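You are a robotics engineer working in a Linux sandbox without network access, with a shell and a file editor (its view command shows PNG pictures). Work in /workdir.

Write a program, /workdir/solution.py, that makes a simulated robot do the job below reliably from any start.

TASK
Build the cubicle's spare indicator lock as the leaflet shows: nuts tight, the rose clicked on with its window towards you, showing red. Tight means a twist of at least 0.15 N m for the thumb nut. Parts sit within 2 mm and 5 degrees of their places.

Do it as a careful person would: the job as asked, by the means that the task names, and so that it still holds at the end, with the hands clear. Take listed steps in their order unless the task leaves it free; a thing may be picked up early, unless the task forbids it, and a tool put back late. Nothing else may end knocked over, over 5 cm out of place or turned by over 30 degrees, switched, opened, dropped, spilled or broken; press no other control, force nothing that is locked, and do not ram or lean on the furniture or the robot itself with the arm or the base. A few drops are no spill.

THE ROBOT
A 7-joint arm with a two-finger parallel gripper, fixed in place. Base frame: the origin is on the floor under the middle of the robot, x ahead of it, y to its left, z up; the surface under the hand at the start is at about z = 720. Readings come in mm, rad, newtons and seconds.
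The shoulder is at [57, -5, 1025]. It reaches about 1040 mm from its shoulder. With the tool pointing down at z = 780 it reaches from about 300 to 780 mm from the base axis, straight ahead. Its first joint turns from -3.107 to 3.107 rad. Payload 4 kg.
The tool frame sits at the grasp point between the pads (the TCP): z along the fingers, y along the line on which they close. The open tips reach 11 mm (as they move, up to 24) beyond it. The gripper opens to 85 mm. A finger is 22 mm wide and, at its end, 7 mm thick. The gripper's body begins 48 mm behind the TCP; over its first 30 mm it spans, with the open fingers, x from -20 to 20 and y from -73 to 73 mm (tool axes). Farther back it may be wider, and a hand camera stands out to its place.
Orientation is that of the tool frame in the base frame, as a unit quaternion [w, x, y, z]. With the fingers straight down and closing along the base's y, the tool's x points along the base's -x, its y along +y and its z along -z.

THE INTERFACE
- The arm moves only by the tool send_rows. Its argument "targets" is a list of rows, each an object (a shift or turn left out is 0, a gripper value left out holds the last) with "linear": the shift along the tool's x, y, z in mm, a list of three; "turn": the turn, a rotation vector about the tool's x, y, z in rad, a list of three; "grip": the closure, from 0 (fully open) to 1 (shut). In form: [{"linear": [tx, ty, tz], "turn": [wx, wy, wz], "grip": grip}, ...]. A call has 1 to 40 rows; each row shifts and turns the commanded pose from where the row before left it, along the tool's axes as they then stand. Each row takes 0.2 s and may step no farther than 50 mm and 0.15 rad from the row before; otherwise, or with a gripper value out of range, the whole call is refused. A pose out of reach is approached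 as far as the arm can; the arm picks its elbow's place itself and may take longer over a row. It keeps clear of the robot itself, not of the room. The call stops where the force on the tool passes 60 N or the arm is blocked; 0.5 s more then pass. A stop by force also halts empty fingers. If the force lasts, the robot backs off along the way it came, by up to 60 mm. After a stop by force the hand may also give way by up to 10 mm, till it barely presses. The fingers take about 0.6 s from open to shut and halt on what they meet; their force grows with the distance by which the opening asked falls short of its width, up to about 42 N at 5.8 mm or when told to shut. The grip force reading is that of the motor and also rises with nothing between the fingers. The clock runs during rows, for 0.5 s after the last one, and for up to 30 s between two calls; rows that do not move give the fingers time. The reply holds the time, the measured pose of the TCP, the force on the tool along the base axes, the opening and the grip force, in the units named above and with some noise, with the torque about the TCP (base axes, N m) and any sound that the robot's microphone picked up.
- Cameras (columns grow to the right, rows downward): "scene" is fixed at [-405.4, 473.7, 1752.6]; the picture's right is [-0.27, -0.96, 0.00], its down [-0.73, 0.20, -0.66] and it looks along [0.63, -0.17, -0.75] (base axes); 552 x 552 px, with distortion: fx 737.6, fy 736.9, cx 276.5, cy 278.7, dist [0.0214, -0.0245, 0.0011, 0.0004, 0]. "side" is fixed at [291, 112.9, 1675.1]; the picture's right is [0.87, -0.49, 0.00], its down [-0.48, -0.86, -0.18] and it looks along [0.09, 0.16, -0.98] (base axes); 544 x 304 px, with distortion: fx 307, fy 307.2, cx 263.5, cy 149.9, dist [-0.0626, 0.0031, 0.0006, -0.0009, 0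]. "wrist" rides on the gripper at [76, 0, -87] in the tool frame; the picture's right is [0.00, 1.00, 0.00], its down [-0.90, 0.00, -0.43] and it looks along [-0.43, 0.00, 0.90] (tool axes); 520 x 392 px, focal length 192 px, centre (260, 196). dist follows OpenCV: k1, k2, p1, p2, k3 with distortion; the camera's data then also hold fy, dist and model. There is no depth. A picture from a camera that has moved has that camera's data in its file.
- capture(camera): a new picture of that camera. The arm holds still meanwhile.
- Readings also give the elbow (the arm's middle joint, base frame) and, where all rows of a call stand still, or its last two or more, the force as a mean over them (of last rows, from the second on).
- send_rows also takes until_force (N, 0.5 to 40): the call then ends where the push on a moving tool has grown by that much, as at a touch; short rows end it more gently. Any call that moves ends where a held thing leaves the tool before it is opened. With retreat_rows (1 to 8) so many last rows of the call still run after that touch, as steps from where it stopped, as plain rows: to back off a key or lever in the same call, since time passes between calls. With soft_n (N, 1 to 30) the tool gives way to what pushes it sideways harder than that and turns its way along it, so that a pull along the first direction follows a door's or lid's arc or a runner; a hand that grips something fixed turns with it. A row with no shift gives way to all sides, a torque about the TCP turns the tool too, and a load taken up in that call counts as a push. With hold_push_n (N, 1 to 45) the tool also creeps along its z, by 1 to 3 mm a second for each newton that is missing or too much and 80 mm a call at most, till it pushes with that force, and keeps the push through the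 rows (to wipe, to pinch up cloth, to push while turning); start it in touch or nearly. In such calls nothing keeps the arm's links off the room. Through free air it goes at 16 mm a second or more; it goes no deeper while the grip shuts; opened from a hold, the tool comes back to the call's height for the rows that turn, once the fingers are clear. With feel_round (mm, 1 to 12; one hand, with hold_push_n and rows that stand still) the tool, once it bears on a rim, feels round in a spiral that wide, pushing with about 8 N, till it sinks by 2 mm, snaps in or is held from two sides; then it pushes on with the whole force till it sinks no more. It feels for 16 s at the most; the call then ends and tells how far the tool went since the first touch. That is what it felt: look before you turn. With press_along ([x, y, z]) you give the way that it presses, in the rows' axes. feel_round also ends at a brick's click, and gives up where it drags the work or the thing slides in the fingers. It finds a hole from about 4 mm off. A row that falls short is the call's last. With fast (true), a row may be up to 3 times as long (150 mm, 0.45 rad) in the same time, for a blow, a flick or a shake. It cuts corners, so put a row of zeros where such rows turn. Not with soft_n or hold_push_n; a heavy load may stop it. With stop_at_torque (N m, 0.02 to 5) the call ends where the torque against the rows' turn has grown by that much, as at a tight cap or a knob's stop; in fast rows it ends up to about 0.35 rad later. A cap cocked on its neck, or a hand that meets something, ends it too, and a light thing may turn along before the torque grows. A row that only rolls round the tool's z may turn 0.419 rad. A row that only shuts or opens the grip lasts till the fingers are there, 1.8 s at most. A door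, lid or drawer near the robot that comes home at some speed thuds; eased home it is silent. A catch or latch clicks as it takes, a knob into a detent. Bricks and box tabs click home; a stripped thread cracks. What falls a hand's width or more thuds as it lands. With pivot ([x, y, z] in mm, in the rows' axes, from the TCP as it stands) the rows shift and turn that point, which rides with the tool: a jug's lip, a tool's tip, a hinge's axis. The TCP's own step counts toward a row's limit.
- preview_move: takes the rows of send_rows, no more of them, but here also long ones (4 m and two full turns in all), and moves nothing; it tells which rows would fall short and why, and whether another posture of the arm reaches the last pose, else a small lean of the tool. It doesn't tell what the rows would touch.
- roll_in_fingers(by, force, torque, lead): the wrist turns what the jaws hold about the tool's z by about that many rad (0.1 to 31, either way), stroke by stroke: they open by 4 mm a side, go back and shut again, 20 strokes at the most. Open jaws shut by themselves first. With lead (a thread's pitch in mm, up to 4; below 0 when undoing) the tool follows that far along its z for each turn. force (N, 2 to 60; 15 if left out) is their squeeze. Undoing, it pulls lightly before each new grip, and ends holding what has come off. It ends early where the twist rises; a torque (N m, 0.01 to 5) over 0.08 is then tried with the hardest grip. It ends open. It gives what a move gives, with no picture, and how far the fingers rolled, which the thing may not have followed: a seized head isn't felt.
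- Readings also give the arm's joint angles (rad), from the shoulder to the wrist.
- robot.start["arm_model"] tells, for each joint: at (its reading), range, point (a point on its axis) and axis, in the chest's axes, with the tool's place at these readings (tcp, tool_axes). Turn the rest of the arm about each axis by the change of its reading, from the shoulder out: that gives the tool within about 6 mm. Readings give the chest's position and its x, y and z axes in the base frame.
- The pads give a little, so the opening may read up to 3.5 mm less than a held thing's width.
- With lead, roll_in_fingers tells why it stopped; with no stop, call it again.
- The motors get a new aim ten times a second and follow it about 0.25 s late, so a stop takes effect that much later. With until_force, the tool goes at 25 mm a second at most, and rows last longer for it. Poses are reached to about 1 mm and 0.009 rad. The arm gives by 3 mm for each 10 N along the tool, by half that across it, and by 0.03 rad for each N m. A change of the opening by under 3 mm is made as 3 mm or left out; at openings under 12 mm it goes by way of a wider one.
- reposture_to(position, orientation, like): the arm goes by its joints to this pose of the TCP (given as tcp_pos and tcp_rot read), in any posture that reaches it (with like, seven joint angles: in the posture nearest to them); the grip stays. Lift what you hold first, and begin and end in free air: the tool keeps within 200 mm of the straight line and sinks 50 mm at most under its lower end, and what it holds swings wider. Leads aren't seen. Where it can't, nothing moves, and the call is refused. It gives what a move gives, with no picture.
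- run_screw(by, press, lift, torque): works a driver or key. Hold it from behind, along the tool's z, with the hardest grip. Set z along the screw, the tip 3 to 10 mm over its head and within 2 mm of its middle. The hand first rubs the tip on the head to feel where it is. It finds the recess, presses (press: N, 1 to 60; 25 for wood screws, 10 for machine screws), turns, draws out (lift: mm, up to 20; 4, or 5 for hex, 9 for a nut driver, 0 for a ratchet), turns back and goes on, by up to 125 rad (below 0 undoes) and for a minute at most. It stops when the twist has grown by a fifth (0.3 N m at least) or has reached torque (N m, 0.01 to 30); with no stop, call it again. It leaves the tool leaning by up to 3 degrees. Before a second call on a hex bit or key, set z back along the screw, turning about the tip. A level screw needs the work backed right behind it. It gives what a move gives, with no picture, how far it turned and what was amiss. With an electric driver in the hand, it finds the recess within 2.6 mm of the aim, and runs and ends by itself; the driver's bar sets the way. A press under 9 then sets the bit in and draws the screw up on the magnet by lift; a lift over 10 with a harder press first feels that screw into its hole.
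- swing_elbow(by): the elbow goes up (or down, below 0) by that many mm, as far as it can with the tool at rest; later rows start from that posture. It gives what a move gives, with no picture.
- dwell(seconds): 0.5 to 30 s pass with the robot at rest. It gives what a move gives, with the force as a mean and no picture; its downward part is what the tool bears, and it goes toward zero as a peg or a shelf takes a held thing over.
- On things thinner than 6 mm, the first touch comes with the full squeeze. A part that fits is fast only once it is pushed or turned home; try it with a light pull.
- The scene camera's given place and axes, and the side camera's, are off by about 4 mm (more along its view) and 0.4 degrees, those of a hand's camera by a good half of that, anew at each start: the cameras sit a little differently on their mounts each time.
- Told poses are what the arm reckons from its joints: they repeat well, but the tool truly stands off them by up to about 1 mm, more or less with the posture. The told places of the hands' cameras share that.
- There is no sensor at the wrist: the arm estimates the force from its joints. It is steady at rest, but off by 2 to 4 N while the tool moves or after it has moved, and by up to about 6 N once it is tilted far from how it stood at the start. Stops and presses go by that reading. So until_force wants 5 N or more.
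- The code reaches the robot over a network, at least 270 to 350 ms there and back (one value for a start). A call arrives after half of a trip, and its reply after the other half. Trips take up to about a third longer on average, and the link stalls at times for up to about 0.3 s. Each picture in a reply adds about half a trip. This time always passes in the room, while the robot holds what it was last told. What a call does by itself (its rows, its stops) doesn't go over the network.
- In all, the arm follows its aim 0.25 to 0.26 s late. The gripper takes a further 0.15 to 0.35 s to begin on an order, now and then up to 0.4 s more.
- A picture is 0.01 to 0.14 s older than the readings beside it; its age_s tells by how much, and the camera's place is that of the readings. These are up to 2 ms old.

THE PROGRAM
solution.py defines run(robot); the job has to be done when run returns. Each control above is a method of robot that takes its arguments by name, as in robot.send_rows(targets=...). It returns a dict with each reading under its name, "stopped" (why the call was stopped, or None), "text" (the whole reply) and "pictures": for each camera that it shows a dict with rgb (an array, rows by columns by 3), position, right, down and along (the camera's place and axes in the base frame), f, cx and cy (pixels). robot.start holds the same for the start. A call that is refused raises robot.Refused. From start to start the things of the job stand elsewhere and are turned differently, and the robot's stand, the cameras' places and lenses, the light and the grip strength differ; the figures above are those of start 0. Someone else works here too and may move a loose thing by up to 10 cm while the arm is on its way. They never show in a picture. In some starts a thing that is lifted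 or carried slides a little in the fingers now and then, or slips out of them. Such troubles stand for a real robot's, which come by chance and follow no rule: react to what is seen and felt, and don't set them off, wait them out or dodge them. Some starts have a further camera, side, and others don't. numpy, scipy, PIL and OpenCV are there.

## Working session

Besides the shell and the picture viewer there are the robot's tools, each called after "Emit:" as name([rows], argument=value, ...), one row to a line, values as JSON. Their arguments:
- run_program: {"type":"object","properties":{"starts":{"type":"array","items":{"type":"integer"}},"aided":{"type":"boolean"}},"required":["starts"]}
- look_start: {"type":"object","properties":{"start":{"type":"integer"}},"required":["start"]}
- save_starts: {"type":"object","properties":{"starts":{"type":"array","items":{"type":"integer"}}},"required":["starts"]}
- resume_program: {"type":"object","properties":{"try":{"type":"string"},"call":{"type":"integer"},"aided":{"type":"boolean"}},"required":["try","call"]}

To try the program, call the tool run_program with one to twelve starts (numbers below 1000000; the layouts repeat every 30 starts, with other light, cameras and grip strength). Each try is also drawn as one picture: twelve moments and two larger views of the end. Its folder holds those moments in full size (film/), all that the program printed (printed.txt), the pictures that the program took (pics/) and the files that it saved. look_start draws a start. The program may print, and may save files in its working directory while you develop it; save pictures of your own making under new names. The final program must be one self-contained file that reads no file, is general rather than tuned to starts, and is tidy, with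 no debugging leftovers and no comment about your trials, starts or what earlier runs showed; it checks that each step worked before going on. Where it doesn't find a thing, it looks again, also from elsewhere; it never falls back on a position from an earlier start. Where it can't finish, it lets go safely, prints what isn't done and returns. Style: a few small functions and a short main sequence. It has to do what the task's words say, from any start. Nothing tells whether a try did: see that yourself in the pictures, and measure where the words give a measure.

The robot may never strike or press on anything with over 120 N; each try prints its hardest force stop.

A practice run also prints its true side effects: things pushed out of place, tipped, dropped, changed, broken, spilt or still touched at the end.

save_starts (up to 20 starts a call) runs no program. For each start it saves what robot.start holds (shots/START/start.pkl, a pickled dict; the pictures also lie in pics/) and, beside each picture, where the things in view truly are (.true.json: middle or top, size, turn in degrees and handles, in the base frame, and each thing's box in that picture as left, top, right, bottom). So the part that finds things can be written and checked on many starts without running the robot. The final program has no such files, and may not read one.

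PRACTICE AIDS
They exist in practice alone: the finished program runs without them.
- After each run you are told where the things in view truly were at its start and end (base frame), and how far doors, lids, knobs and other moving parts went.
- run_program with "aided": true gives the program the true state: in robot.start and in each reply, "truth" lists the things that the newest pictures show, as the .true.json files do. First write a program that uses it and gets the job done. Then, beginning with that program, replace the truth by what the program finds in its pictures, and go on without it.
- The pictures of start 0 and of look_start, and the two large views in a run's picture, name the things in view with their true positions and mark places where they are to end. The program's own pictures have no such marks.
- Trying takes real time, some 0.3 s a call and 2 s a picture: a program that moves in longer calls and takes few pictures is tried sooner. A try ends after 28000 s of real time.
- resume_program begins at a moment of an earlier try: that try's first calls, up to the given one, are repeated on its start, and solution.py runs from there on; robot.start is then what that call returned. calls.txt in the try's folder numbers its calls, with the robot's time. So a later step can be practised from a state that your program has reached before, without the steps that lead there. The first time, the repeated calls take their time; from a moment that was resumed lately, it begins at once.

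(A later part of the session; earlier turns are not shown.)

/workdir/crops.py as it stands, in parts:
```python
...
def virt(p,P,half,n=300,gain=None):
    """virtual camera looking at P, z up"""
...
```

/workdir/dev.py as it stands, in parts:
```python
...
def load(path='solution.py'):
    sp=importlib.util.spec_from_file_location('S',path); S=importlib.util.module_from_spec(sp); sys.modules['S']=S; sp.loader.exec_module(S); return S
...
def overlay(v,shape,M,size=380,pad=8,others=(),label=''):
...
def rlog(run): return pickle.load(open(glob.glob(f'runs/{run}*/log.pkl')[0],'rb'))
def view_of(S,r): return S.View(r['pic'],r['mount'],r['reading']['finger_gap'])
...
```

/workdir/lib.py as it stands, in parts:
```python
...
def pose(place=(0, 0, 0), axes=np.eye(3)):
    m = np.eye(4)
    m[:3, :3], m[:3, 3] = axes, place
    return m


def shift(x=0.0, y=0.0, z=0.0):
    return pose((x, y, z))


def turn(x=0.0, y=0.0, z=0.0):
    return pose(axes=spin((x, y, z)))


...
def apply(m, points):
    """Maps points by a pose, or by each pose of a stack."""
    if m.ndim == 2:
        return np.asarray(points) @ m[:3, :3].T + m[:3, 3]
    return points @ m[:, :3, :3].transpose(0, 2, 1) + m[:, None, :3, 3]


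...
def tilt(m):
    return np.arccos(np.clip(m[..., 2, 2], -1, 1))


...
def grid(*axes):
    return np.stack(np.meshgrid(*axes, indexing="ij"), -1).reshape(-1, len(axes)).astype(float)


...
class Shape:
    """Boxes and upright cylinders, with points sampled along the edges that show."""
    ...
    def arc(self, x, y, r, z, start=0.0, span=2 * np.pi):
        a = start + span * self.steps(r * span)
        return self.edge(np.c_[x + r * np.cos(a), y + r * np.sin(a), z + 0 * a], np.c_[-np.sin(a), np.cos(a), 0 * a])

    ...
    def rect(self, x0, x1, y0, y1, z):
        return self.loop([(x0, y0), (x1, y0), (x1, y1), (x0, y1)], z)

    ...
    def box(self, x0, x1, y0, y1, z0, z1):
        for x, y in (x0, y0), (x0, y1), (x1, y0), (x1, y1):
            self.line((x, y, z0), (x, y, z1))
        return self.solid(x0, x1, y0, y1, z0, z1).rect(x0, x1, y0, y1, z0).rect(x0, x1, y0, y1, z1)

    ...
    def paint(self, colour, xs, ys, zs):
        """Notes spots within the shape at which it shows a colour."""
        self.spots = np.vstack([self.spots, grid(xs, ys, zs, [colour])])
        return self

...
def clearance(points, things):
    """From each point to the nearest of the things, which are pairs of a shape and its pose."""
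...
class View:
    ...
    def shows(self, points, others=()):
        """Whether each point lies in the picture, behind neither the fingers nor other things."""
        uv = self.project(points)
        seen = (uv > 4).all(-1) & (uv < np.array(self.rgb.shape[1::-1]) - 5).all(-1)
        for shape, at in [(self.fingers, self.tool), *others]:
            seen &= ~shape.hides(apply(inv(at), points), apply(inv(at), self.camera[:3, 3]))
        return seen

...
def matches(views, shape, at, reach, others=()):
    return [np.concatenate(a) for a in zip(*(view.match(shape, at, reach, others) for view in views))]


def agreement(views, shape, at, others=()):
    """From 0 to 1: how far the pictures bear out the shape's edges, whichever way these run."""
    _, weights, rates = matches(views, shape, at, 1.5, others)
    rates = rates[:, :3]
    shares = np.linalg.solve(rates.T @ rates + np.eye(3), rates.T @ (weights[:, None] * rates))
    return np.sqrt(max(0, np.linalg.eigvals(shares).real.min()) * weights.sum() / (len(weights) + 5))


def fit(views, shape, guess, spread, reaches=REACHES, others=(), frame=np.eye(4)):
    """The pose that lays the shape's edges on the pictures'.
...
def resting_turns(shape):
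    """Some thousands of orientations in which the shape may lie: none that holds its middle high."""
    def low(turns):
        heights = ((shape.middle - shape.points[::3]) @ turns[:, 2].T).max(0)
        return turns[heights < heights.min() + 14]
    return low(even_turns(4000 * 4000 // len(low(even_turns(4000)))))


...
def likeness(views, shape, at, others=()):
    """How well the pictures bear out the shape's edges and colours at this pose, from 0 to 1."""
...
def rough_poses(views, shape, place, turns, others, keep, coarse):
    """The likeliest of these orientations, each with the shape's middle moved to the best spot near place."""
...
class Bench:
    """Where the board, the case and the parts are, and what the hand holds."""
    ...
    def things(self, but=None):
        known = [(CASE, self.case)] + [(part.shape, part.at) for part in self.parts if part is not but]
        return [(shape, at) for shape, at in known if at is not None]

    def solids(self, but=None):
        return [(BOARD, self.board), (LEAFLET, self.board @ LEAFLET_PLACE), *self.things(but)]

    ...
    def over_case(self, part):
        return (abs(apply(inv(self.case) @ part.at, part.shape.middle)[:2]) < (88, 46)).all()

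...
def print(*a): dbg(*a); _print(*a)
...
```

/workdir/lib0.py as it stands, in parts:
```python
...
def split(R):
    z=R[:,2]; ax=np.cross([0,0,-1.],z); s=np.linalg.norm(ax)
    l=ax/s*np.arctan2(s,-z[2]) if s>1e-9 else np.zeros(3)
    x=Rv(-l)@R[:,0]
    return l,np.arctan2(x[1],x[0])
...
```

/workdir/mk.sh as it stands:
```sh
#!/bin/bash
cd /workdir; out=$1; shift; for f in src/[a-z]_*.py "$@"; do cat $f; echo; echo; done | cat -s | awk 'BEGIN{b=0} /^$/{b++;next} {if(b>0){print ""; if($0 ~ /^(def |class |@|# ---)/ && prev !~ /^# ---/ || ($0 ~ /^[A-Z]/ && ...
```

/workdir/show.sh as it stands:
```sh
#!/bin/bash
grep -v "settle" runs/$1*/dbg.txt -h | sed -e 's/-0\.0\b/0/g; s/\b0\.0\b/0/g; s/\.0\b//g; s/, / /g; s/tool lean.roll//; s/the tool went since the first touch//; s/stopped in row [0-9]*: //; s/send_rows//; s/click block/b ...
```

View /workdir/v/a.png

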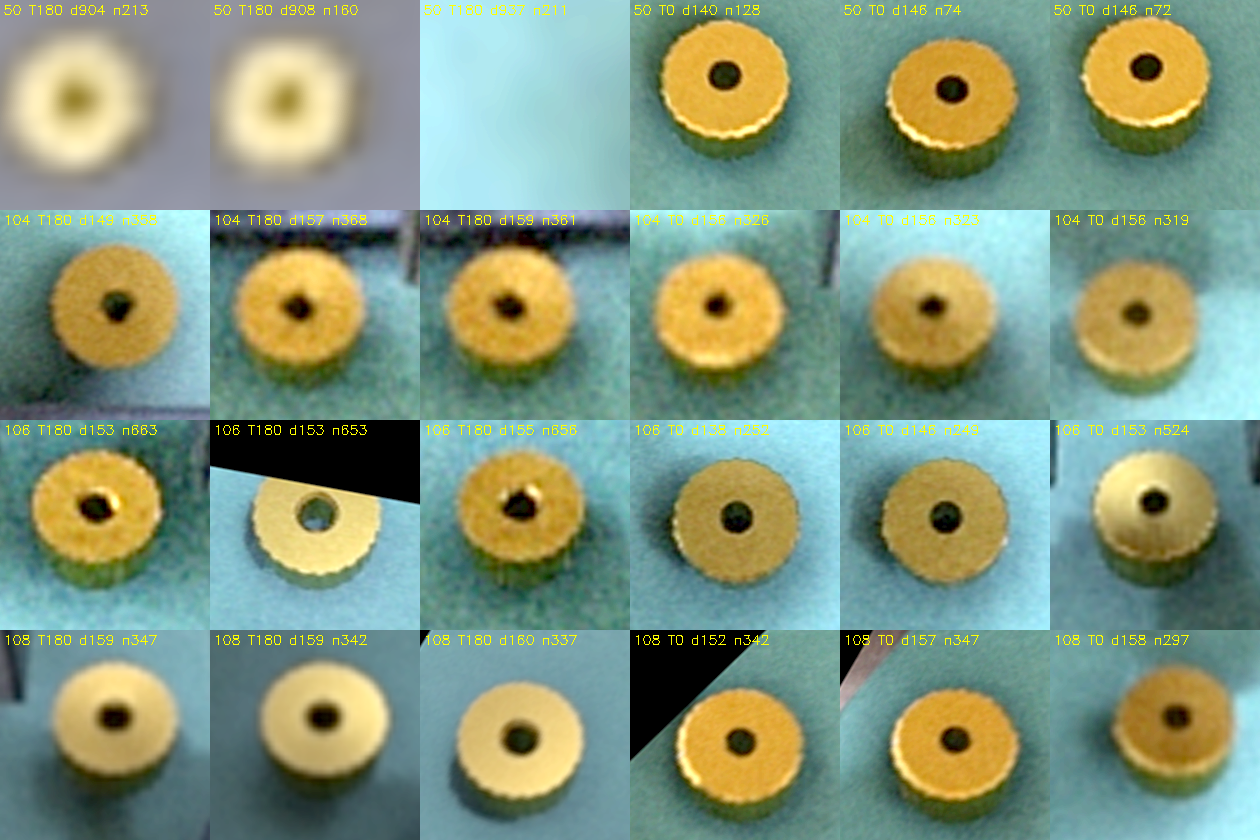

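```bash
cd /workdir && export OMP_NUM_THREADS=1 OPENBLAS_NUM_THREADS=1 && ./mk.sh lib.py tail.py && cat > mkex.py <<'EOF'
"""collects examine triples -> ex.pkl"""
import pickle,glob,re,sys
import numpy as np
out=[]
for f in sorted(sum([glob.glob(f'runs/{p}_*/log.pkl') for p in sys.argv[2:]],[])):
    L=pickle.load(open(f,'rb')); run=f.split('/')[1]
    i=0
    while i<len(L)-2:
        if all('examine' in r['tag'] for r in L[i:i+3]):
            r=L[i]; name=[k for k,(a,ft) in r['parts'].items() if not ft][0]
            out.append(dict(run=run,n=r['n'],name=name,recs=L[i:i+3],after=L[i+3]['parts'][name][0] if i+3<len(L) else None)); i+=3
        else: i+=1
pickle.dump(out,open(sys.argv[1],'wb')); print(len(out))
EOF
python mkex.py ex.pkl 017 021 && cat >> dev.py <<'EOF'
class FakeArm: pass
def bench_of(S,r):
    b=S.Bench(FakeArm()); b.board,b.case=r['board'],r['case']
    for p in b.parts: p.at,p.fitted=r['parts'][p.name]
    return b
def truth_for(e,b,S):
    p=[p for p in b.parts if p.name==e['name']][0]; w=e['name'].split()[-1]
    ts=[t for r in e['recs'] for t in r['truth'] or [] if w in t['name']]
    if not ts: return p,None
    c=S.apply(p.at,p.shape.middle); return p,min(ts,key=lambda t:np.linalg.norm(c-t['centre']))
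EOF
cat > t34.py <<'EOF'
from dev import *
S=load('lib.py'); E=pickle.load(open('ex.pkl','rb'))
for w in sys.argv[1:]:
  for e in E:
    if w not in e['name'] or e['after'] is None: continue
    b=bench_of(S,e['recs'][0]); p,t=truth_for(e,b,S)
    if t is None: continue
    views=[view_of(S,r) for r in e['recs']]; o=b.things(p); sh=p.shape
    mid=S.pose(sh.middle*(0,0,1) if w=='block' else sh.middle)
    sc=[]
    for tw in np.eye(4),S.turn(z=np.pi),S.turn(x=np.pi),S.turn(y=np.pi):
        at=S.fit(views,sh,e['after']@mid@tw@S.inv(mid),S.LOOSE,(2,2,1.5,1.5,1,1,1),o,mid); sc.append(S.likeness(views,sh,at,o))
    print(e['run'],e['n'],w,'T',t['tilt'],'case' if b.over_case(p) else '    ',np.round(sc,2),round(max(sc[1:])/sc[0],2))
EOF
python t34.py block bar
```

```text
507
017_start32 36 block T 0      [0.61 0.5  0.48 0.47] 0.82
017_start32 60 block T 0 case [0.62 0.52 0.57 0.5 ] 0.92
017_start38 35 block T 0      [0.62 0.52 0.51 0.46] 0.83
017_start38 59 block T 0 case [0.59 0.5  0.53 0.46] 0.89
017_start41 35 block T 24      [0.51 0.47 0.4  0.46] 0.91
017_start41 59 block T 0      [0.65 0.51 0.56 0.47] 0.86
017_start41 84 block T 0 case [0.54 0.45 0.49 0.43] 0.91
017_start49 67 block T 0      [0.71 0.58 0.58 0.58] 0.81
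017_start49 95 block T 0 case [0.69 0.57 0.59 0.51] 0.85
017_start50 35 block T 0      [0.57 0.44 0.47 0.37] 0.81
017_start50 59 block T 0 case [0.62 0.52 0.57 0.51] 0.92
017_start54 35 block T 0      [0.63 0.52 0.51 0.47] 0.83
017_start54 62 block T 0 case [0.6  0.51 0.53 0.47] 0.88
017_start56 35 block T 0      [0.64 0.52 0.49 0.5 ] 0.81
017_start56 58 block T 0 case [0.64 0.53 0.58 0.49] 0.91
017_start60 35 block T 0      [0.69 0.57 0.59 0.52] 0.86
017_start60 59 block T 0 case [0.59 0.51 0.53 0.47] 0.89
017_start63 36 block T 22      [0.54 0.47 0.49 0.45] 0.9
017_start63 62 block T 0      [0.65 0.55 0.56 0.51] 0.87
017_start63 86 block T 0 case [0.51 0.43 0.47 0.41] 0.93
017_start82 35 block T 0      [0.57 0.49 0.51 0.48] 0.9
017_start82 59 block T 0 case [0.62 0.49 0.55 0.47] 0.89
021_start100 35 block T 0      [0.62 0.52 0.56 0.47] 0.9
021_start100 63 block T 0 case [0.62 0.53 0.56 0.48] 0.9
021_start103 35 block T 0      [0.6  0.52 0.47 0.49] 0.87
021_start103 78 block T 0      [0.59 0.48 0.47 0.44] 0.82
021_start103 102 block T 0 case [0.59 0.54 0.53 0.5 ] 0.91
021_start104 67 block T 0      [0.58 0.48 0.49 0.45] 0.85
021_start104 91 block T 0 case [0.52 0.44 0.45 0.4 ] 0.87
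021_start105 35 block T 0      [0.62 0.52 0.49 0.49] 0.84
021_start105 78 block T 0      [0.65 0.55 0.56 0.52] 0.86
021_start105 103 block T 0 case [0.6  0.49 0.55 0.48] 0.91
021_start106 35 block T 0      [0.69 0.54 0.56 0.46] 0.81
021_start106 58 block T 0 case [0.64 0.53 0.56 0.46] 0.88
021_start108 35 block T 0      [0.58 0.49 0.49 0.45] 0.84
021_start108 60 block T 0 case [0.58 0.48 0.51 0.46] 0.88
021_start115 35 block T 0      [0.61 0.52 0.52 0.48] 0.86
021_start115 62 block T 0 case [0.63 0.53 0.56 0.49] 0.89
021_start118 35 block T 0      [0.52 0.44 0.43 0.38] 0.84
021_start118 79 block T 0      [0.52 0.44 0.44 0.4 ] 0.85
021_start118 104 block T 0 case [0.54 0.46 0.48 0.43] 0.89
021_start119 35 block T 0      [0.58 0.49 0.48 0.45] 0.84
021_start119 62 block T 0 case [0.6  0.5  0.53 0.46] 0.89
021_start91 67 block T 0      [0.65 0.55 0.55 0.5 ] 0.84
021_start91 109 block T 180      [0.59 0.53 0.57 0.49] 0.96
021_start91 136 block T 180 case [0.54 0.47 0.53 0.43] 0.98
021_start97 35 block T 0      [0.64 0.53 0.55 0.5 ] 0.86
021_start97 76 block T 0      [0.55 0.65 0.53 0.54] 1.17
021_start97 100 block T 0 case [0.49 0.58 0.47 0.5 ] 1.18
017_start32 98 bar T 0      [0.52 0.25 0.29 0.21] 0.56
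017_start32 123 bar T 0 case [0.53 0.25 0.46 0.26] 0.85
017_start38 96 bar T 0      [0.48 0.25 0.21 0.17] 0.52
017_start38 123 bar T 0      [0.54 0.25 0.31 0.17] 0.57
017_start38 147 bar T 0 case [0.49 0.22 0.37 0.23] 0.76
017_start41 258 bar T 0      [0.38 0.21 0.23 0.19] 0.6
017_start41 286 bar T 0 case [0.4  0.22 0.32 0.19] 0.78
017_start49 134 bar T 0      [0.53 0.27 0.3  0.22] 0.56
017_start49 158 bar T 0 case [0.56 0.28 0.37 0.27] 0.67
017_start50 117 bar T 0      [0.46 0.24 0.2  0.13] 0.52
017_start50 140 bar T 0 case [0.51 0.25 0.38 0.28] 0.75
017_start54 149 bar T 0      [0.53 0.25 0.24 0.16] 0.47
017_start54 173 bar T 0 case [0.47 0.28 0.36 0.27] 0.76
017_start56 261 bar T 0      [0.58 0.24 0.32 0.22] 0.55
017_start56 285 bar T 0 case [0.57 0.27 0.41 0.26] 0.71
017_start60 205 bar T 0      [0.51 0.23 0.23 0.15] 0.46
017_start60 230 bar T 0 case [0.55 0.26 0.41 0.25] 0.75
017_start63 149 bar T 0      [0.49 0.23 0.28 0.19] 0.56
017_start63 176 bar T 0 case [0.43 0.23 0.34 0.24] 0.77
017_start82 100 bar T 0      [0.56 0.27 0.37 0.21] 0.66
017_start82 124 bar T 0 case [0.54 0.28 0.42 0.24] 0.78
021_start100 249 bar T 0      [0.56 0.28 0.38 0.22] 0.67
021_start100 292 bar T 12      [0.58 0.25 0.37 0.23] 0.64
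021_start100 317 bar T 0      [0.59 0.3  0.36 0.24] 0.61
021_start100 341 bar T 0 case [0.55 0.27 0.37 0.25] 0.68
021_start103 142 bar T 0      [0.48 0.27 0.25 0.21] 0.55
021_start103 185 bar T 0      [0.5  0.26 0.21 0.18] 0.51
021_start103 210 bar T 0 case [0.53 0.24 0.42 0.23] 0.78
021_start104 129 bar T 0      [0.44 0.22 0.26 0.22] 0.57
021_start104 153 bar T 0 case [0.44 0.22 0.3  0.22] 0.69
021_start105 189 bar T 0      [0.45 0.29 0.24 0.19] 0.64
021_start106 212 bar T 0      [0.54 0.27 0.18 0.19] 0.51
021_start106 238 bar T 0 case [0.53 0.27 0.4  0.24] 0.75
021_start108 100 bar T 0      [0.43 0.23 0.25 0.23] 0.57
021_start108 142 bar T 1 case [0.45 0.24 0.36 0.22] 0.79
021_start108 166 bar T 0 case [0.48 0.23 0.39 0.25] 0.81
021_start118 141 bar T 0      [0.49 0.25 0.33 0.2 ] 0.67
021_start118 167 bar T 0 case [0.46 0.24 0.36 0.22] 0.78
021_start119 164 bar T 0      [0.56 0.27 0.36 0.2 ] 0.64
021_start119 208 bar T 1 case [0.53 0.26 0.38 0.29] 0.72
021_start119 232 bar T 0 case [0.53 0.27 0.43 0.28] 0.82
021_start91 220 bar T 0      [0.59 0.26 0.36 0.21] 0.61
021_start91 261 bar T 0      [0.55 0.26 0.37 0.22] 0.67
021_start91 286 bar T 0 case [0.53 0.27 0.41 0.24] 0.79
021_start97 183 bar T 0      [0.52 0.23 0.24 0.15] 0.46
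021_start97 225 bar T 180      [0.33 0.19 0.24 0.18] 0.72
021_start97 250 bar T 180      [0.37 0.25 0.43 0.24] 1.17
021_start97 279 bar T 180      [0.39 0.25 0.43 0.24] 1.11
021_start97 319 bar T 180      [0.36 0.22 0.35 0.17] 0.98
021_start97 346 bar T 180      [0.42 0.29 0.46 0.28] 1.1
021_start97 376 bar T 180      [0.42 0.24 0.46 0.25] 1.1
021_start97 403 bar T 174 case [0.35 0.17 0.33 0.23] 0.93
```

```bash
cd /workdir && export OMP_NUM_THREADS=1 OPENBLAS_NUM_THREADS=1 && cat > t35.py <<'EOF'
from dev import *
from crops import virt
S=load('lib.py'); E=pickle.load(open('ex.pkl','rb'))
ims=[]
for run,n,h in [('021_start91',67,22),('021_start91',109,22),('021_start91',136,22),('017_start49',95,22),('021_start97',183,48),('021_start97',346,48)]:
    e=[e for e in E if e['run']==run and e['n']==n][0]
    b=bench_of(S,e['recs'][0]); p,t=truth_for(e,b,S)
    for r in e['recs']:
        ims.append(np.ascontiguousarray(virt(r['pic'],S.apply(e['after'],p.shape.middle),h,260 if h<30 else 520)))
a=grid(ims[:12],6); c=grid([i[60:460] for i in ims[12:]],3)
cv2.imwrite('v/a.png',np.vstack([a,c]))
EOF
python t35.py
```

```text
(no output)
```

View /workdir/v/a.png

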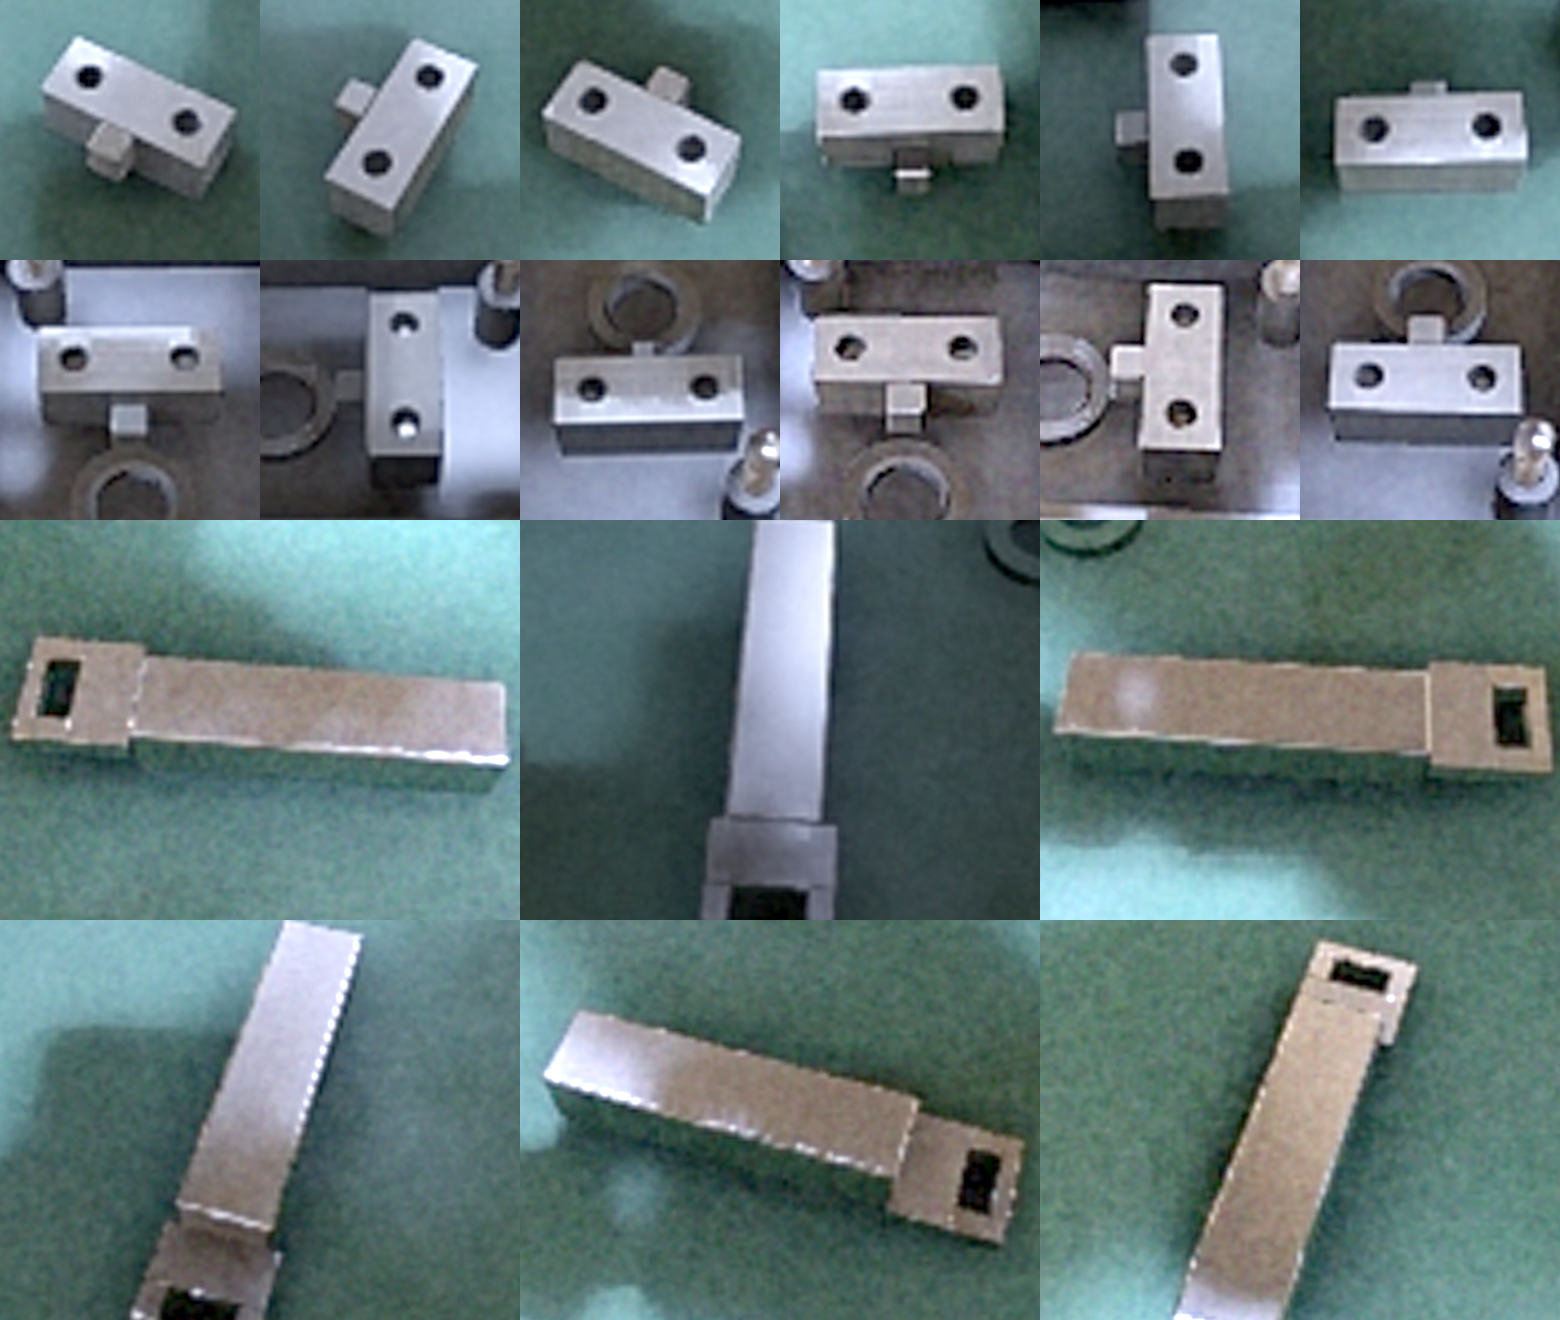

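```bash
cd /workdir && export OMP_NUM_THREADS=1 OPENBLAS_NUM_THREADS=1 && cat > t36.py <<'EOF'
from dev import *
S=load('lib.py'); E=pickle.load(open('ex.pkl','rb'))
D=[]
body=S.Shape().box(-5.95, 5.95, -14.95, 14.95, 0, 12.8)
for z in 0,12.8: body.arc(0,9,2.25,z).arc(0,-9,2.25,z)
for e in E:
    if 'block' not in e['name'] or e['after'] is None or e['run'].endswith('97'): continue
    b=bench_of(S,e['recs'][0]); p,t=truth_for(e,b,S)
    if t is None: continue
    views=[view_of(S,r) for r in e['recs']]; o=b.things(p); at=e['after']
    if t['tilt']>170: at=at@S.shift(z=12.8)@S.DOWN
    D.append((views,S.fit(views,body,at,S.LOOSE,others=o),o,t['tilt']>170))
def score(x1,w,z0,z1,flip):
    sh=S.Shape().box(5.7,x1,-w,w,z0,z1); r=[]
    for views,at,o,f in D:
        if f==flip: r.append(S.matches(views,sh,at,1,o+[(body,at)])[1].mean())
    return np.mean(r)
p0=[11.3,2.9,5,12.6]
for k,vals in enumerate([(10,10.5,11,11.3,11.7,12.2),(2.3,2.6,2.9,3.2),(2,3,4,5,6,7,8,9),(9,10,11,11.5,12,12.6,13)]):
    for f in False,True:
        print(k,f,[(v,round(score(*(p0[:k]+[v]+p0[k+1:]),f),3)) for v in vals])
EOF
python t36.py
```

```text
0 False [(10, np.float64(0.279)), (10.5, np.float64(0.304)), (11, np.float64(0.38)), (11.3, np.float64(0.422)), (11.7, np.float64(0.384)), (12.2, np.float64(0.292))]
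0 True [(10, np.float64(0.219)), (10.5, np.float64(0.207)), (11, np.float64(0.231)), (11.3, np.float64(0.261)), (11.7, np.float64(0.314)), (12.2, np.float64(0.243))]
1 False [(2.3, np.float64(0.243)), (2.6, np.float64(0.355)), (2.9, np.float64(0.422)), (3.2, np.float64(0.358))]
1 True [(2.3, np.float64(0.187)), (2.6, np.float64(0.241)), (2.9, np.float64(0.261)), (3.2, np.float64(0.207))]
2 False [(2, np.float64(0.366)), (3, np.float64(0.377)), (4, np.float64(0.4)), (5, np.float64(0.422)), (6, np.float64(0.405)), (7, np.float64(0.394)), (8, np.float64(0.393)), (9, np.float64(0.399))]
2 True [(2, np.float64(0.214)), (3, np.float64(0.23)), (4, np.float64(0.31)), (5, np.float64(0.261)), (6, np.float64(0.201)), (7, np.float64(0.185)), (8, np.float64(0.164)), (9, np.float64(0.217))]
3 False [(9, np.float64(0.246)), (10, np.float64(0.267)), (11, np.float64(0.32)), (11.5, np.float64(0.356)), (12, np.float64(0.39)), (12.6, np.float64(0.422)), (13, np.float64(0.403))]
3 True [(9, np.float64(0.267)), (10, np.float64(0.259)), (11, np.float64(0.258)), (11.5, np.float64(0.255)), (12, np.float64(0.25)), (12.6, np.float64(0.261)), (13, np.float64(0.276))]
```

```bash
cd /workdir && export OMP_NUM_THREADS=1 OPENBLAS_NUM_THREADS=1 && cat edit.py && cat > t37.py <<'EOF'
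from dev import *
S=load('lib.py'); E=pickle.load(open('ex.pkl','rb'))
def blk(rep,z0):
    s = S.Shape().box(-5.95, 5.95, -14.95, 14.95, 0, 12.8).box(5.7, 11.4, -2.9, 2.9, z0, 12.6)
    s.paint(S.GREY, (-4, 4), (-13, -4, 4, 13), (2, 11)).paint(S.GREY, [9], [0], [9])
    for z in 0,12.8: s.arc(0,9,2.25,z).arc(0,-9,2.25,z)
    for _ in range(rep): s.rect(6,11.4,-2.9,2.9,z0).rect(6,11.4,-2.9,2.9,12.6)
    return s
D=[]
for e in E:
    if 'block' not in e['name'] or e['after'] is None or e['run'].endswith('97'): continue
    b=bench_of(S,e['recs'][0]); p,t=truth_for(e,b,S)
    if t is None: continue
    views=[view_of(S,r) for r in e['recs']]; o=b.things(p); at=e['after']
    if t['tilt']>170: at=at@S.shift(z=12.8)@S.DOWN
    D.append((views,at,o,t['tilt']>170))
mid=S.shift(z=6.4)
for rep in 0,2:
    sh=blk(rep,4.4); R={False:[],True:[]}
    for views,at,o,f in D:
        sc=[S.likeness(views,sh,S.fit(views,sh,at@mid@tw@S.inv(mid),S.LOOSE,(2,2,1.5,1.5,1,1,1),o,mid),o) for tw in (np.eye(4),S.turn(z=np.pi),S.turn(x=np.pi),S.turn(y=np.pi))]
        R[f].append((round(sc[0],2),round(sc[2]/sc[0],2)))
    print(rep,'upright',np.sort(np.array(R[False])[:,1])[[0,10,20,30,-4,-3,-2,-1]],np.array(R[False])[:,0].min(),'flipped',R[True])
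EOF
python t37.py
```

```text
def sub(path,a,b):
    s=open(path).read(); assert s.count(a)==1,(path,a,s.count(a)); open(path,'w').write(s.replace(a,b))
def between(path,a,b,new):
    s=open(path).read(); i=s.index(a); j=s.index(b,i) if b else len(s); open(path,'w').write(s[:i]+new+s[j:])
0 upright [0.87 0.92 0.94 0.96 0.97 0.98 0.98 0.98] 0.5 flipped [(np.float64(0.62), np.float64(0.95)), (np.float64(0.56), np.float64(0.94))]
2 upright [0.7  0.8  0.84 0.89 0.92 0.93 0.94 0.94] 0.45 flipped [(np.float64(0.56), np.float64(0.88)), (np.float64(0.55), np.float64(0.85))]
```

```bash
cd /workdir && export OMP_NUM_THREADS=1 OPENBLAS_NUM_THREADS=1 && ls runs/021_start111 && ./show.sh 021_start115 | grep -v "^  case\|resync\|    at \|eased" | cut -c1-150 | sed -n 22,36p; cat > t38.py <<'EOF'
from dev import *
from crops import virt
S=load('lib.py')
ims=[]
for run,w,n0,h in [('021_start105','bar',215,60),('021_start115','hub',90,35)]:
    L=rlog(run); c=[]
    for r in L:
        if r['n']<n0 or r['n']>n0+60: continue
        for t in r['truth'] or []:
            if w in t['name']:
                v=view_of(S,r); P=np.array(t['centre'],float)
                if v.shows(P[None]).all(): c.append((np.linalg.norm(v.camera[:3,3]-P),r['n'],r,P,t))
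    c.sort(key=lambda a:a[:2]); print(run,c[0][4],S.apply(S.inv(c[0][2]['case']),c[0][3]).round(1))
    for d,n,r,P,t in c[:4]:
        im=np.ascontiguousarray(virt(r['pic'],P,h,330)); cv2.putText(im,f'{run[9:]} d{d:.0f} n{n}',(3,14),0,.45,(0,255,255),1); ims.append(im)
cv2.imwrite('v/a.png',grid(ims,4))
EOF
python t38.py
```

```text
calls.txt
film
film.png
pics
printed.txt
solution.py
  sits block [0 -0.2 0.3 0.2 -0.7 -0.4] 0.63 0.63
== ['hub'] t 159.4 call 66
  examine hub 0.51 [-151.9 -71.9 0.3 0.2 0.1 75.9]
  plan hub cost 0.00 seats True room 5 w 15.6 grasp [ 0.   0.  34.1] lean 0  [[0 -26] [0 -87]]
  pregrasp [0 0 0 0 0 0.3] 0.43
  gripped 16 36.5 [-0.1 -0.7 -0.2 0 0 0]
  DROP hub 0.82 [-41.3 26.5 56.1 0.2 -0.2 14.7]
Trouble: dropped on purpose.
== ['hub'] t 220.3 call 86
  find hub 1 0 False
  find hub 2 0 False
  on case 0.27 [-26.9 -19 34.5 -70.1 28.2 45]
Trouble: the hub is not to be seen.
== ['hub'] t 305.1 call 111
  find hub 1 0 False
021_start105 {'name': 'sliding latch bar', 'centre': [464.0, 562.0, 738.0], 'size': [82.0, 20.0, 14.0], 'yaw': -114.0, 'tilt': 90, 'foot_top_z': [727.0, 750.0]} [-103.2  -34.6    9.8]
021_start115 {'name': 'crank hub', 'centre': [502.0, 418.0, 759.0], 'size': [30.0, 18.0, 19.0], 'yaw': -37.0, 'tilt': 93, 'foot_top_z': [741.0, 777.0]} [-25.9 -10.   30.7]
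```

View /workdir/v/a.png

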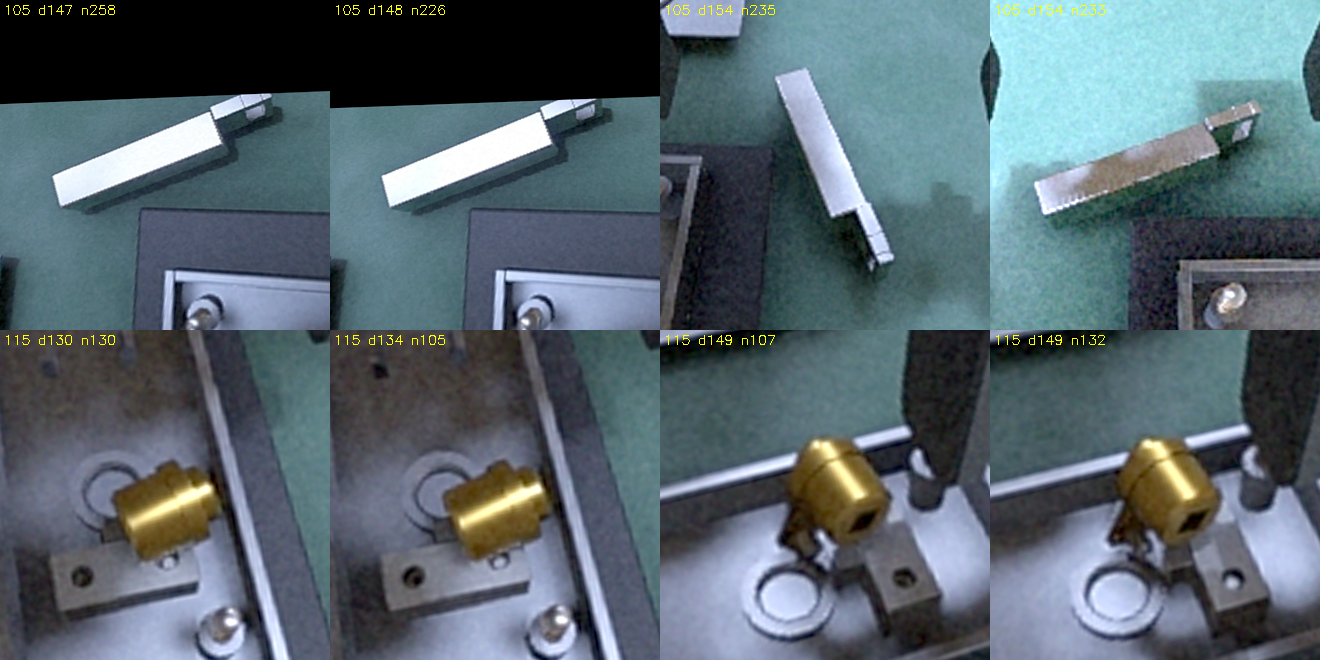

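```bash
cd /workdir && export OMP_NUM_THREADS=1 OPENBLAS_NUM_THREADS=1 && cat > t39.py <<'EOF'
from dev import *
import time
S=load('lib.py')
L=rlog('021_start115'); recs=[r for r in L if 100<r['n']<112 and 'views_round' in r['tag']]; print([r['n'] for r in recs])
b=bench_of(S,recs[-1]); p=b.parts[1]; views=[view_of(S,r) for r in recs]
o=b.things(p); ims=[]
for pl in [(-25.9,-10,30.7),(-20,-20,33),(-20,0,33)]:
    place=S.apply(b.case,pl); t=time.time()
    c=S.rough_poses(views,p.shape,place,S.resting_turns(p.shape),o,40,1)
    fits=[S.fit(views,p.shape,a,S.LOOSE,(3,2,1.5,1,1),o,S.pose(p.shape.middle)) for a in c]
    sc=np.array([S.likeness(views,p.shape,a,o) for a in fits]); k=np.argsort(-sc)[:4]
    print(pl,round(time.time()-t,1),[(i,round(sc[i],2),round(S.agreement(views,p.shape,fits[i],o),2),round(np.degrees(S.tilt(fits[i]))),round(S.clearance(S.apply(fits[i],p.shape.points),b.solids(p)).min(),1)) for i in k.tolist()])
    for v in views: ims.append(overlay(v,p.shape,fits[k[0]],260,12,o))
cv2.imwrite('v/a.png',grid(ims[:6],6))
EOF
python t39.py | sed 's/np.float64//g'
```

```text
[105, 107, 109]
(-25.9, -10, 30.7) 9.2 [(2, (0.41), (0.25), 88, (-2.5)), (1, (0.39), (0.25), 92, (-5.9)), (0, (0.29), (0.13), 88, (-0.0)), (6, (0.28), (0.16), 55, (-5.6))]
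(-20, -20, 33) 8.6 [(0, (0.28), (0.16), 42, (-1.6)), (9, (0.26), (0.16), 66, (-1.7)), (24, (0.25), (0.15), 95, (-1.4)), (6, (0.25), (0.15), 52, (-1.4))]
(-20, 0, 33) 8.5 [(33, (0.31), (0.2), 88, (0.1)), (0, (0.29), (0.17), 74, (0.8)), (4, (0.26), (0.15), 49, (-0.8)), (8, (0.26), (0.15), 44, (-0.9))]
```

View /workdir/v/a.png

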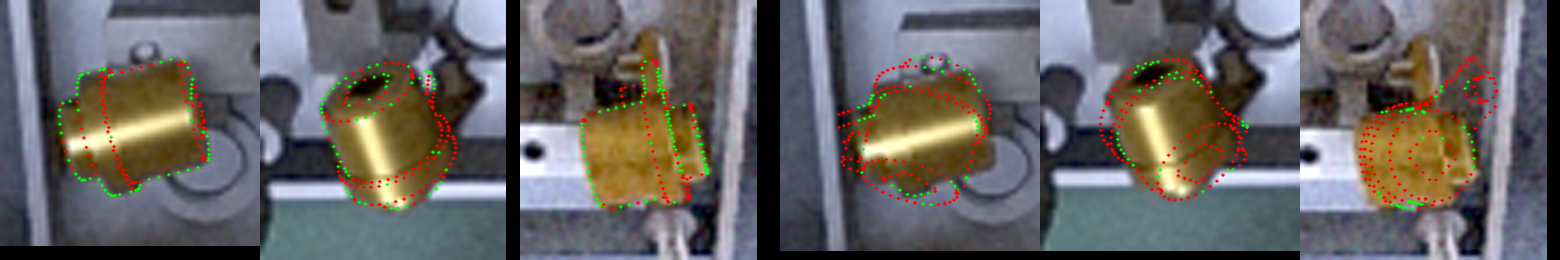

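```bash
cd /workdir && cat runs/021_start111/printed.txt | cut -c1-200 | tail -20; tail -3 runs/021_start111/calls.txt | cut -c1-200; for s in 106 108 118; do echo == $s; ./show.sh 021_start$s | grep -v "^  case\|resync\|    at \|eased\|pregrasp\|gripped\|held\|lowered" | cut -c1-130 | awk '/== \[.cover/{f=1} f' | head -32; done
```

```text
Trouble: dropped on purpose.
Trouble: the move ended early: stopped in row 11: the held thing left the tool; the commanded pose is now the measured one.
Trouble: dropped on purpose.
187 474.7 s capture
188 479.2 s send_rows
189 479.5 s capture
== 106
== ['cover'] t 687.2 call 242
  examine cover 0.64 [0.6 -74.5 8 -0.2 -0.2 0]
  plan cover cost 0.04 seats True room 3.5 w 56 grasp [ 0.   0.  16.1] lean 0  [[0 -64] [0 -70]]
  DROP cover 0.75 [0.4 14.4 50.3 0 0 -0.3]
Trouble: dropped on purpose.
== ['cover'] t 738.4 call 262
  find cover 1 0.19 [-0.4 20 6.7 -0.1 0 1.2]
  find cover 2 0.38 [-0.5 12.2 20.8 1.7 -165.3 -70.4]
  sits cover [0.2 0.1 -3 1.7 0.5 0.3] 0.27 0.26
  examine cover 0.16 [0.4 45.9 16.4 -1.1 1 0.4]
Trouble: the cover is not where it was.
== ['cover'] t 851.4 call 294
  find cover 1 0.1 [-197.7 -164.9 -8 0.1 0.1 0]
  find cover 2 0.11 [28.2 -188.7 5.9 88.2 -133.6 -40.4]
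  on case 0.43 [0 0.4 23.9 0 -176.2 -35.5]
  sits cover [0 0.9 -5.5 6.5 -1 0] 0.33 0.3
  examine cover 0.39 [0.8 51.3 20.8 -161.8 -0.2 -1.5]
    pressed 10 {} [-0.6 0.5 9.5] None []
    pressed 10 {} [7.3 -8.3 10.5] None []
    pressed 10 {} [7.9 -7.9 11.1] None []
== ['cover'] t 999.7 call 334
  examine cover 0.34 [-236.3 95.7 -5.9 10.5 178.4 -11.8]
    pressed 10 {} [-1.3 0.2 8.9] None []
    pressed 10 {} [0.8 2 2.4] None []
    pressed 10 {} [6.5 3.8 10.2] None []
== ['cover'] t 1050.1 call 351
  examine cover 0.07 [-316.4 -31.8 8.1 -17.7 17.3 -88.8]
Trouble: the cover is not where it was.
== ['cover'] t 1077.3 call 360
rough case [-216.8 83.3 1 0 -2 -6.7] 0.25
  find cover 1 0.55 [-11.1 3.3 -0.5 0.2 -0.2 11.8]
  examine cover 0.63 [-11.1 3.4 -0.3 0.2 -0.2 11.9]
== 108
== ['cover'] t 457.5 call 170
  examine cover 0.58 [0.1 -74.9 7.8 -0.6 0 0.1]
  plan cover cost 0.04 seats True room 3.5 w 56 grasp [ 0.   0.  16.1] lean 0  [[0 -91] [0 -91]]
  DROP cover 0.97 [0.3 41.6 52.7 0 0.1 0]
Trouble: dropped on purpose.
== ['cover'] t 515.7 call 191
  find cover 1 0.11 [-84.6 -166.4 -10.4 0.2 0.2 0]
  find cover 2 0.13 [-86.1 -175 8.8 -10.5 169.3 1.4]
  on case 0.55 [0.1 0 24.9 0.1 177.2 31.3]
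  sits cover [0.4 0.6 -5.4 7.9 -0.2 0] 0.25 0.25
  examine cover 0.49 [0.3 47.6 22.8 0.1 -178.4 -22.3]
    pressed 10 {} [-2.2 -1 9.4] None []
    pressed 10 {} [-0.4 -1.6 6.1] None []
    pressed 10 {} [6.2 -5.8 8.5] None []
== ['cover'] t 657.2 call 231
  examine cover 0.04 [-311.5 89 9.4 26.1 30.3 85.5]
Trouble: the cover is not where it was.
== ['cover'] t 682.3 call 240
  find cover 1 0.22 [-122.1 57 8.7 -0.3 -1.3 12.1]
  find cover 2 0.48 [-122.5 54.6 19.4 -12.3 167.4 -0.8]
  examine cover 0.48 [-121.7 55.2 14.9 -1.5 -13 8.6]
  plan cover cost 0.14 seats True room 3.5 w 56 grasp [ 0.   0.  16.1] lean 0  [[13 -93] [0 -91]]
== ['cover'] t 823.9 call 287
  sits cover [-0.6 0.4 0.3 -0.6 0.1 0.2] 0.52 0.52
== ['left nut'] t 835.3 call 294
  examine left nut 0.61 [208.7 -11.8 -0.8 -0.2 -0.2 -155]
  plan left nut cost 0.11 seats True room 2.7 w 20 grasp [ 0.   0.  27.5] lean 0  [[0 -75] [0 54]]
  DROP left nut 0.31 [129.8 2.8 39.1 0.2 0.3 -108.8]
Trouble: dropped on purpose.
== ['left nut'] t 880.8 call 314
  find left nut 1 0.58 [102.7 -6.3 0 0.5 0.2 -179]
  examine left nut 0.61 [103.1 -6.2 -0.3 -0.2 0.5 101]
== 118
== ['cover'] t 442.6 call 171
  examine cover 0.55 [-0.4 -74.4 8.1 -0.9 0 0.1]
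  plan cover cost 0.04 seats True room 3.5 w 56 grasp [ 0.   0.  16.1] lean 0  [[0 -68] [0 -72]]
  DROP cover 0.25 [-0.6 -47 44.8 0.3 0 0.1]
Trouble: dropped on purpose.
== ['cover'] t 490.9 call 190
  find cover 1 0.3 [-0.8 -47.7 7.2 -1.2 -0.2 0.4]
  find cover 2 0.41 [-1.1 -47.1 7.5 -15.1 -0.3 0.4]
  examine cover 0.44 [-0.7 -47.1 7.6 -14.9 -0.1 0.3]
    pressed 10 {} [-2.7 -1.4 10.6] None []
    pressed 10 {} [3.7 -6.6 11.3] None []
    pressed 10 {} [4.4 -6 9.9] None []
== ['cover'] t 637.3 call 230
  examine cover 0.02 [-295.1 -21.6 -8.4 0 0.1 -2.7]
Trouble: the cover is not where it was.
== ['cover'] t 660.7 call 239
  find cover 1 0.48 [-117.1 -34 0.3 -0.9 0.2 -1]
  examine cover 0.51 [-117.3 -34 0.1 -0.5 -0.1 -0.9]
    pressed 10 {} [-1.8 -1.5 9.8] None []
    pressed 10 {} [17.5 -4.5 9.1] None []
    pressed 10 {} [6.2 -4.9 10.2] None []
== ['cover'] t 791.7 call 279
  examine cover 0.56 [-276.2 -5.5 0.2 -0.1 0 93.9]
    pressed 10 {} [-1.4 -2.6 9.8] None []
    pressed 10 {} [0.6 -3.2 10] None []
    pressed 10 {} [2.5 -2.5 10.3] None []
== ['cover'] t 851.9 call 296
  examine cover 0.57 [-276.7 -5.8 0 0 0 93.9]
    pressed 10 {} [-1.4 -2.2 10.1] None []
    pressed 10 {} [0.7 -2.9 9.5] None []
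    pressed 10 {} [2.7 -1.6 9.5] None []
== ['cover'] t 910.2 call 313
```

```bash
cd /workdir && for d in runs/021_*; do echo $d $(ls $d/pics | wc -l) $(stat -c %y $d/solution.py | cut -c12-19) $(stat -c %y $d/calls.txt | cut -c12-19) $(tail -1 $d/calls.txt | cut -c1-30) "|" $(tail -1 $d/printed.txt | cut -c1-60); done; ls -la --time-style=full-iso runs/021_start111/pics | tail -4; free -m; cat /sys/fs/cgroup/memory.max 2>/dev/null
```

```text
runs/021_start100 518 15:39:27 00:00:00 880 2570.4 s send_rows | real 7369 cpu 1339 pics 256
runs/021_start103 342 15:39:15 00:00:00 595 1786.4 s send_rows | real 4917 cpu 759 pics 168
runs/021_start104 330 15:41:05 00:00:00 778 5080.1 s send_rows | real 8414 cpu 329 pics 162
runs/021_start105 540 15:39:21 00:00:00 669 2028.5 s send_rows | real 9313 cpu 3482 pics 267
runs/021_start106 480 15:40:30 00:00:00 1064 6107.6 s send_rows | real 10796 cpu 1043 pics 237
runs/021_start108 362 15:41:02 00:00:00 756 4478.4 s send_rows | real 9745 cpu 1355 pics 178
runs/021_start111 144 15:41:11 00:00:00 189 479.5 s capture | Trouble: dropped on purpose.
runs/021_start115 392 15:40:13 00:00:00 462 1421.8 s send_rows | real 10669 cpu 5036 pics 193
runs/021_start118 264 15:39:21 00:00:00 484 1538.5 s send_rows | real 4083 cpu 619 pics 129
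runs/021_start119 346 15:40:15 00:00:00 595 1903.6 s send_rows | real 5310 cpu 805 pics 170
runs/021_start91 454 15:41:07 00:00:00 675 2048.8 s send_rows | real 8452 cpu 2953 pics 224
runs/021_start97 386 15:40:31 00:00:00 722 2072.9 s send_rows | real 5145 cpu 751 pics 190
-rw-r--r-- 1 agent agent    199 1970-01-01 00:00:00.000000000 +0000 220_wrist.json
-rw-r--r-- 1 agent agent 309592 1970-01-01 00:00:00.000000000 +0000 220_wrist.png
-rw-r--r-- 1 agent agent    199 1970-01-01 00:00:00.000000000 +0000 223_wrist.json
-rw-r--r-- 1 agent agent 314812 1970-01-01 00:00:00.000000000 +0000 223_wrist.png
               total        used        free      shared  buff/cache   available
Mem:            3984         319        3459          13         430        3665
Swap:              0           0           0
```

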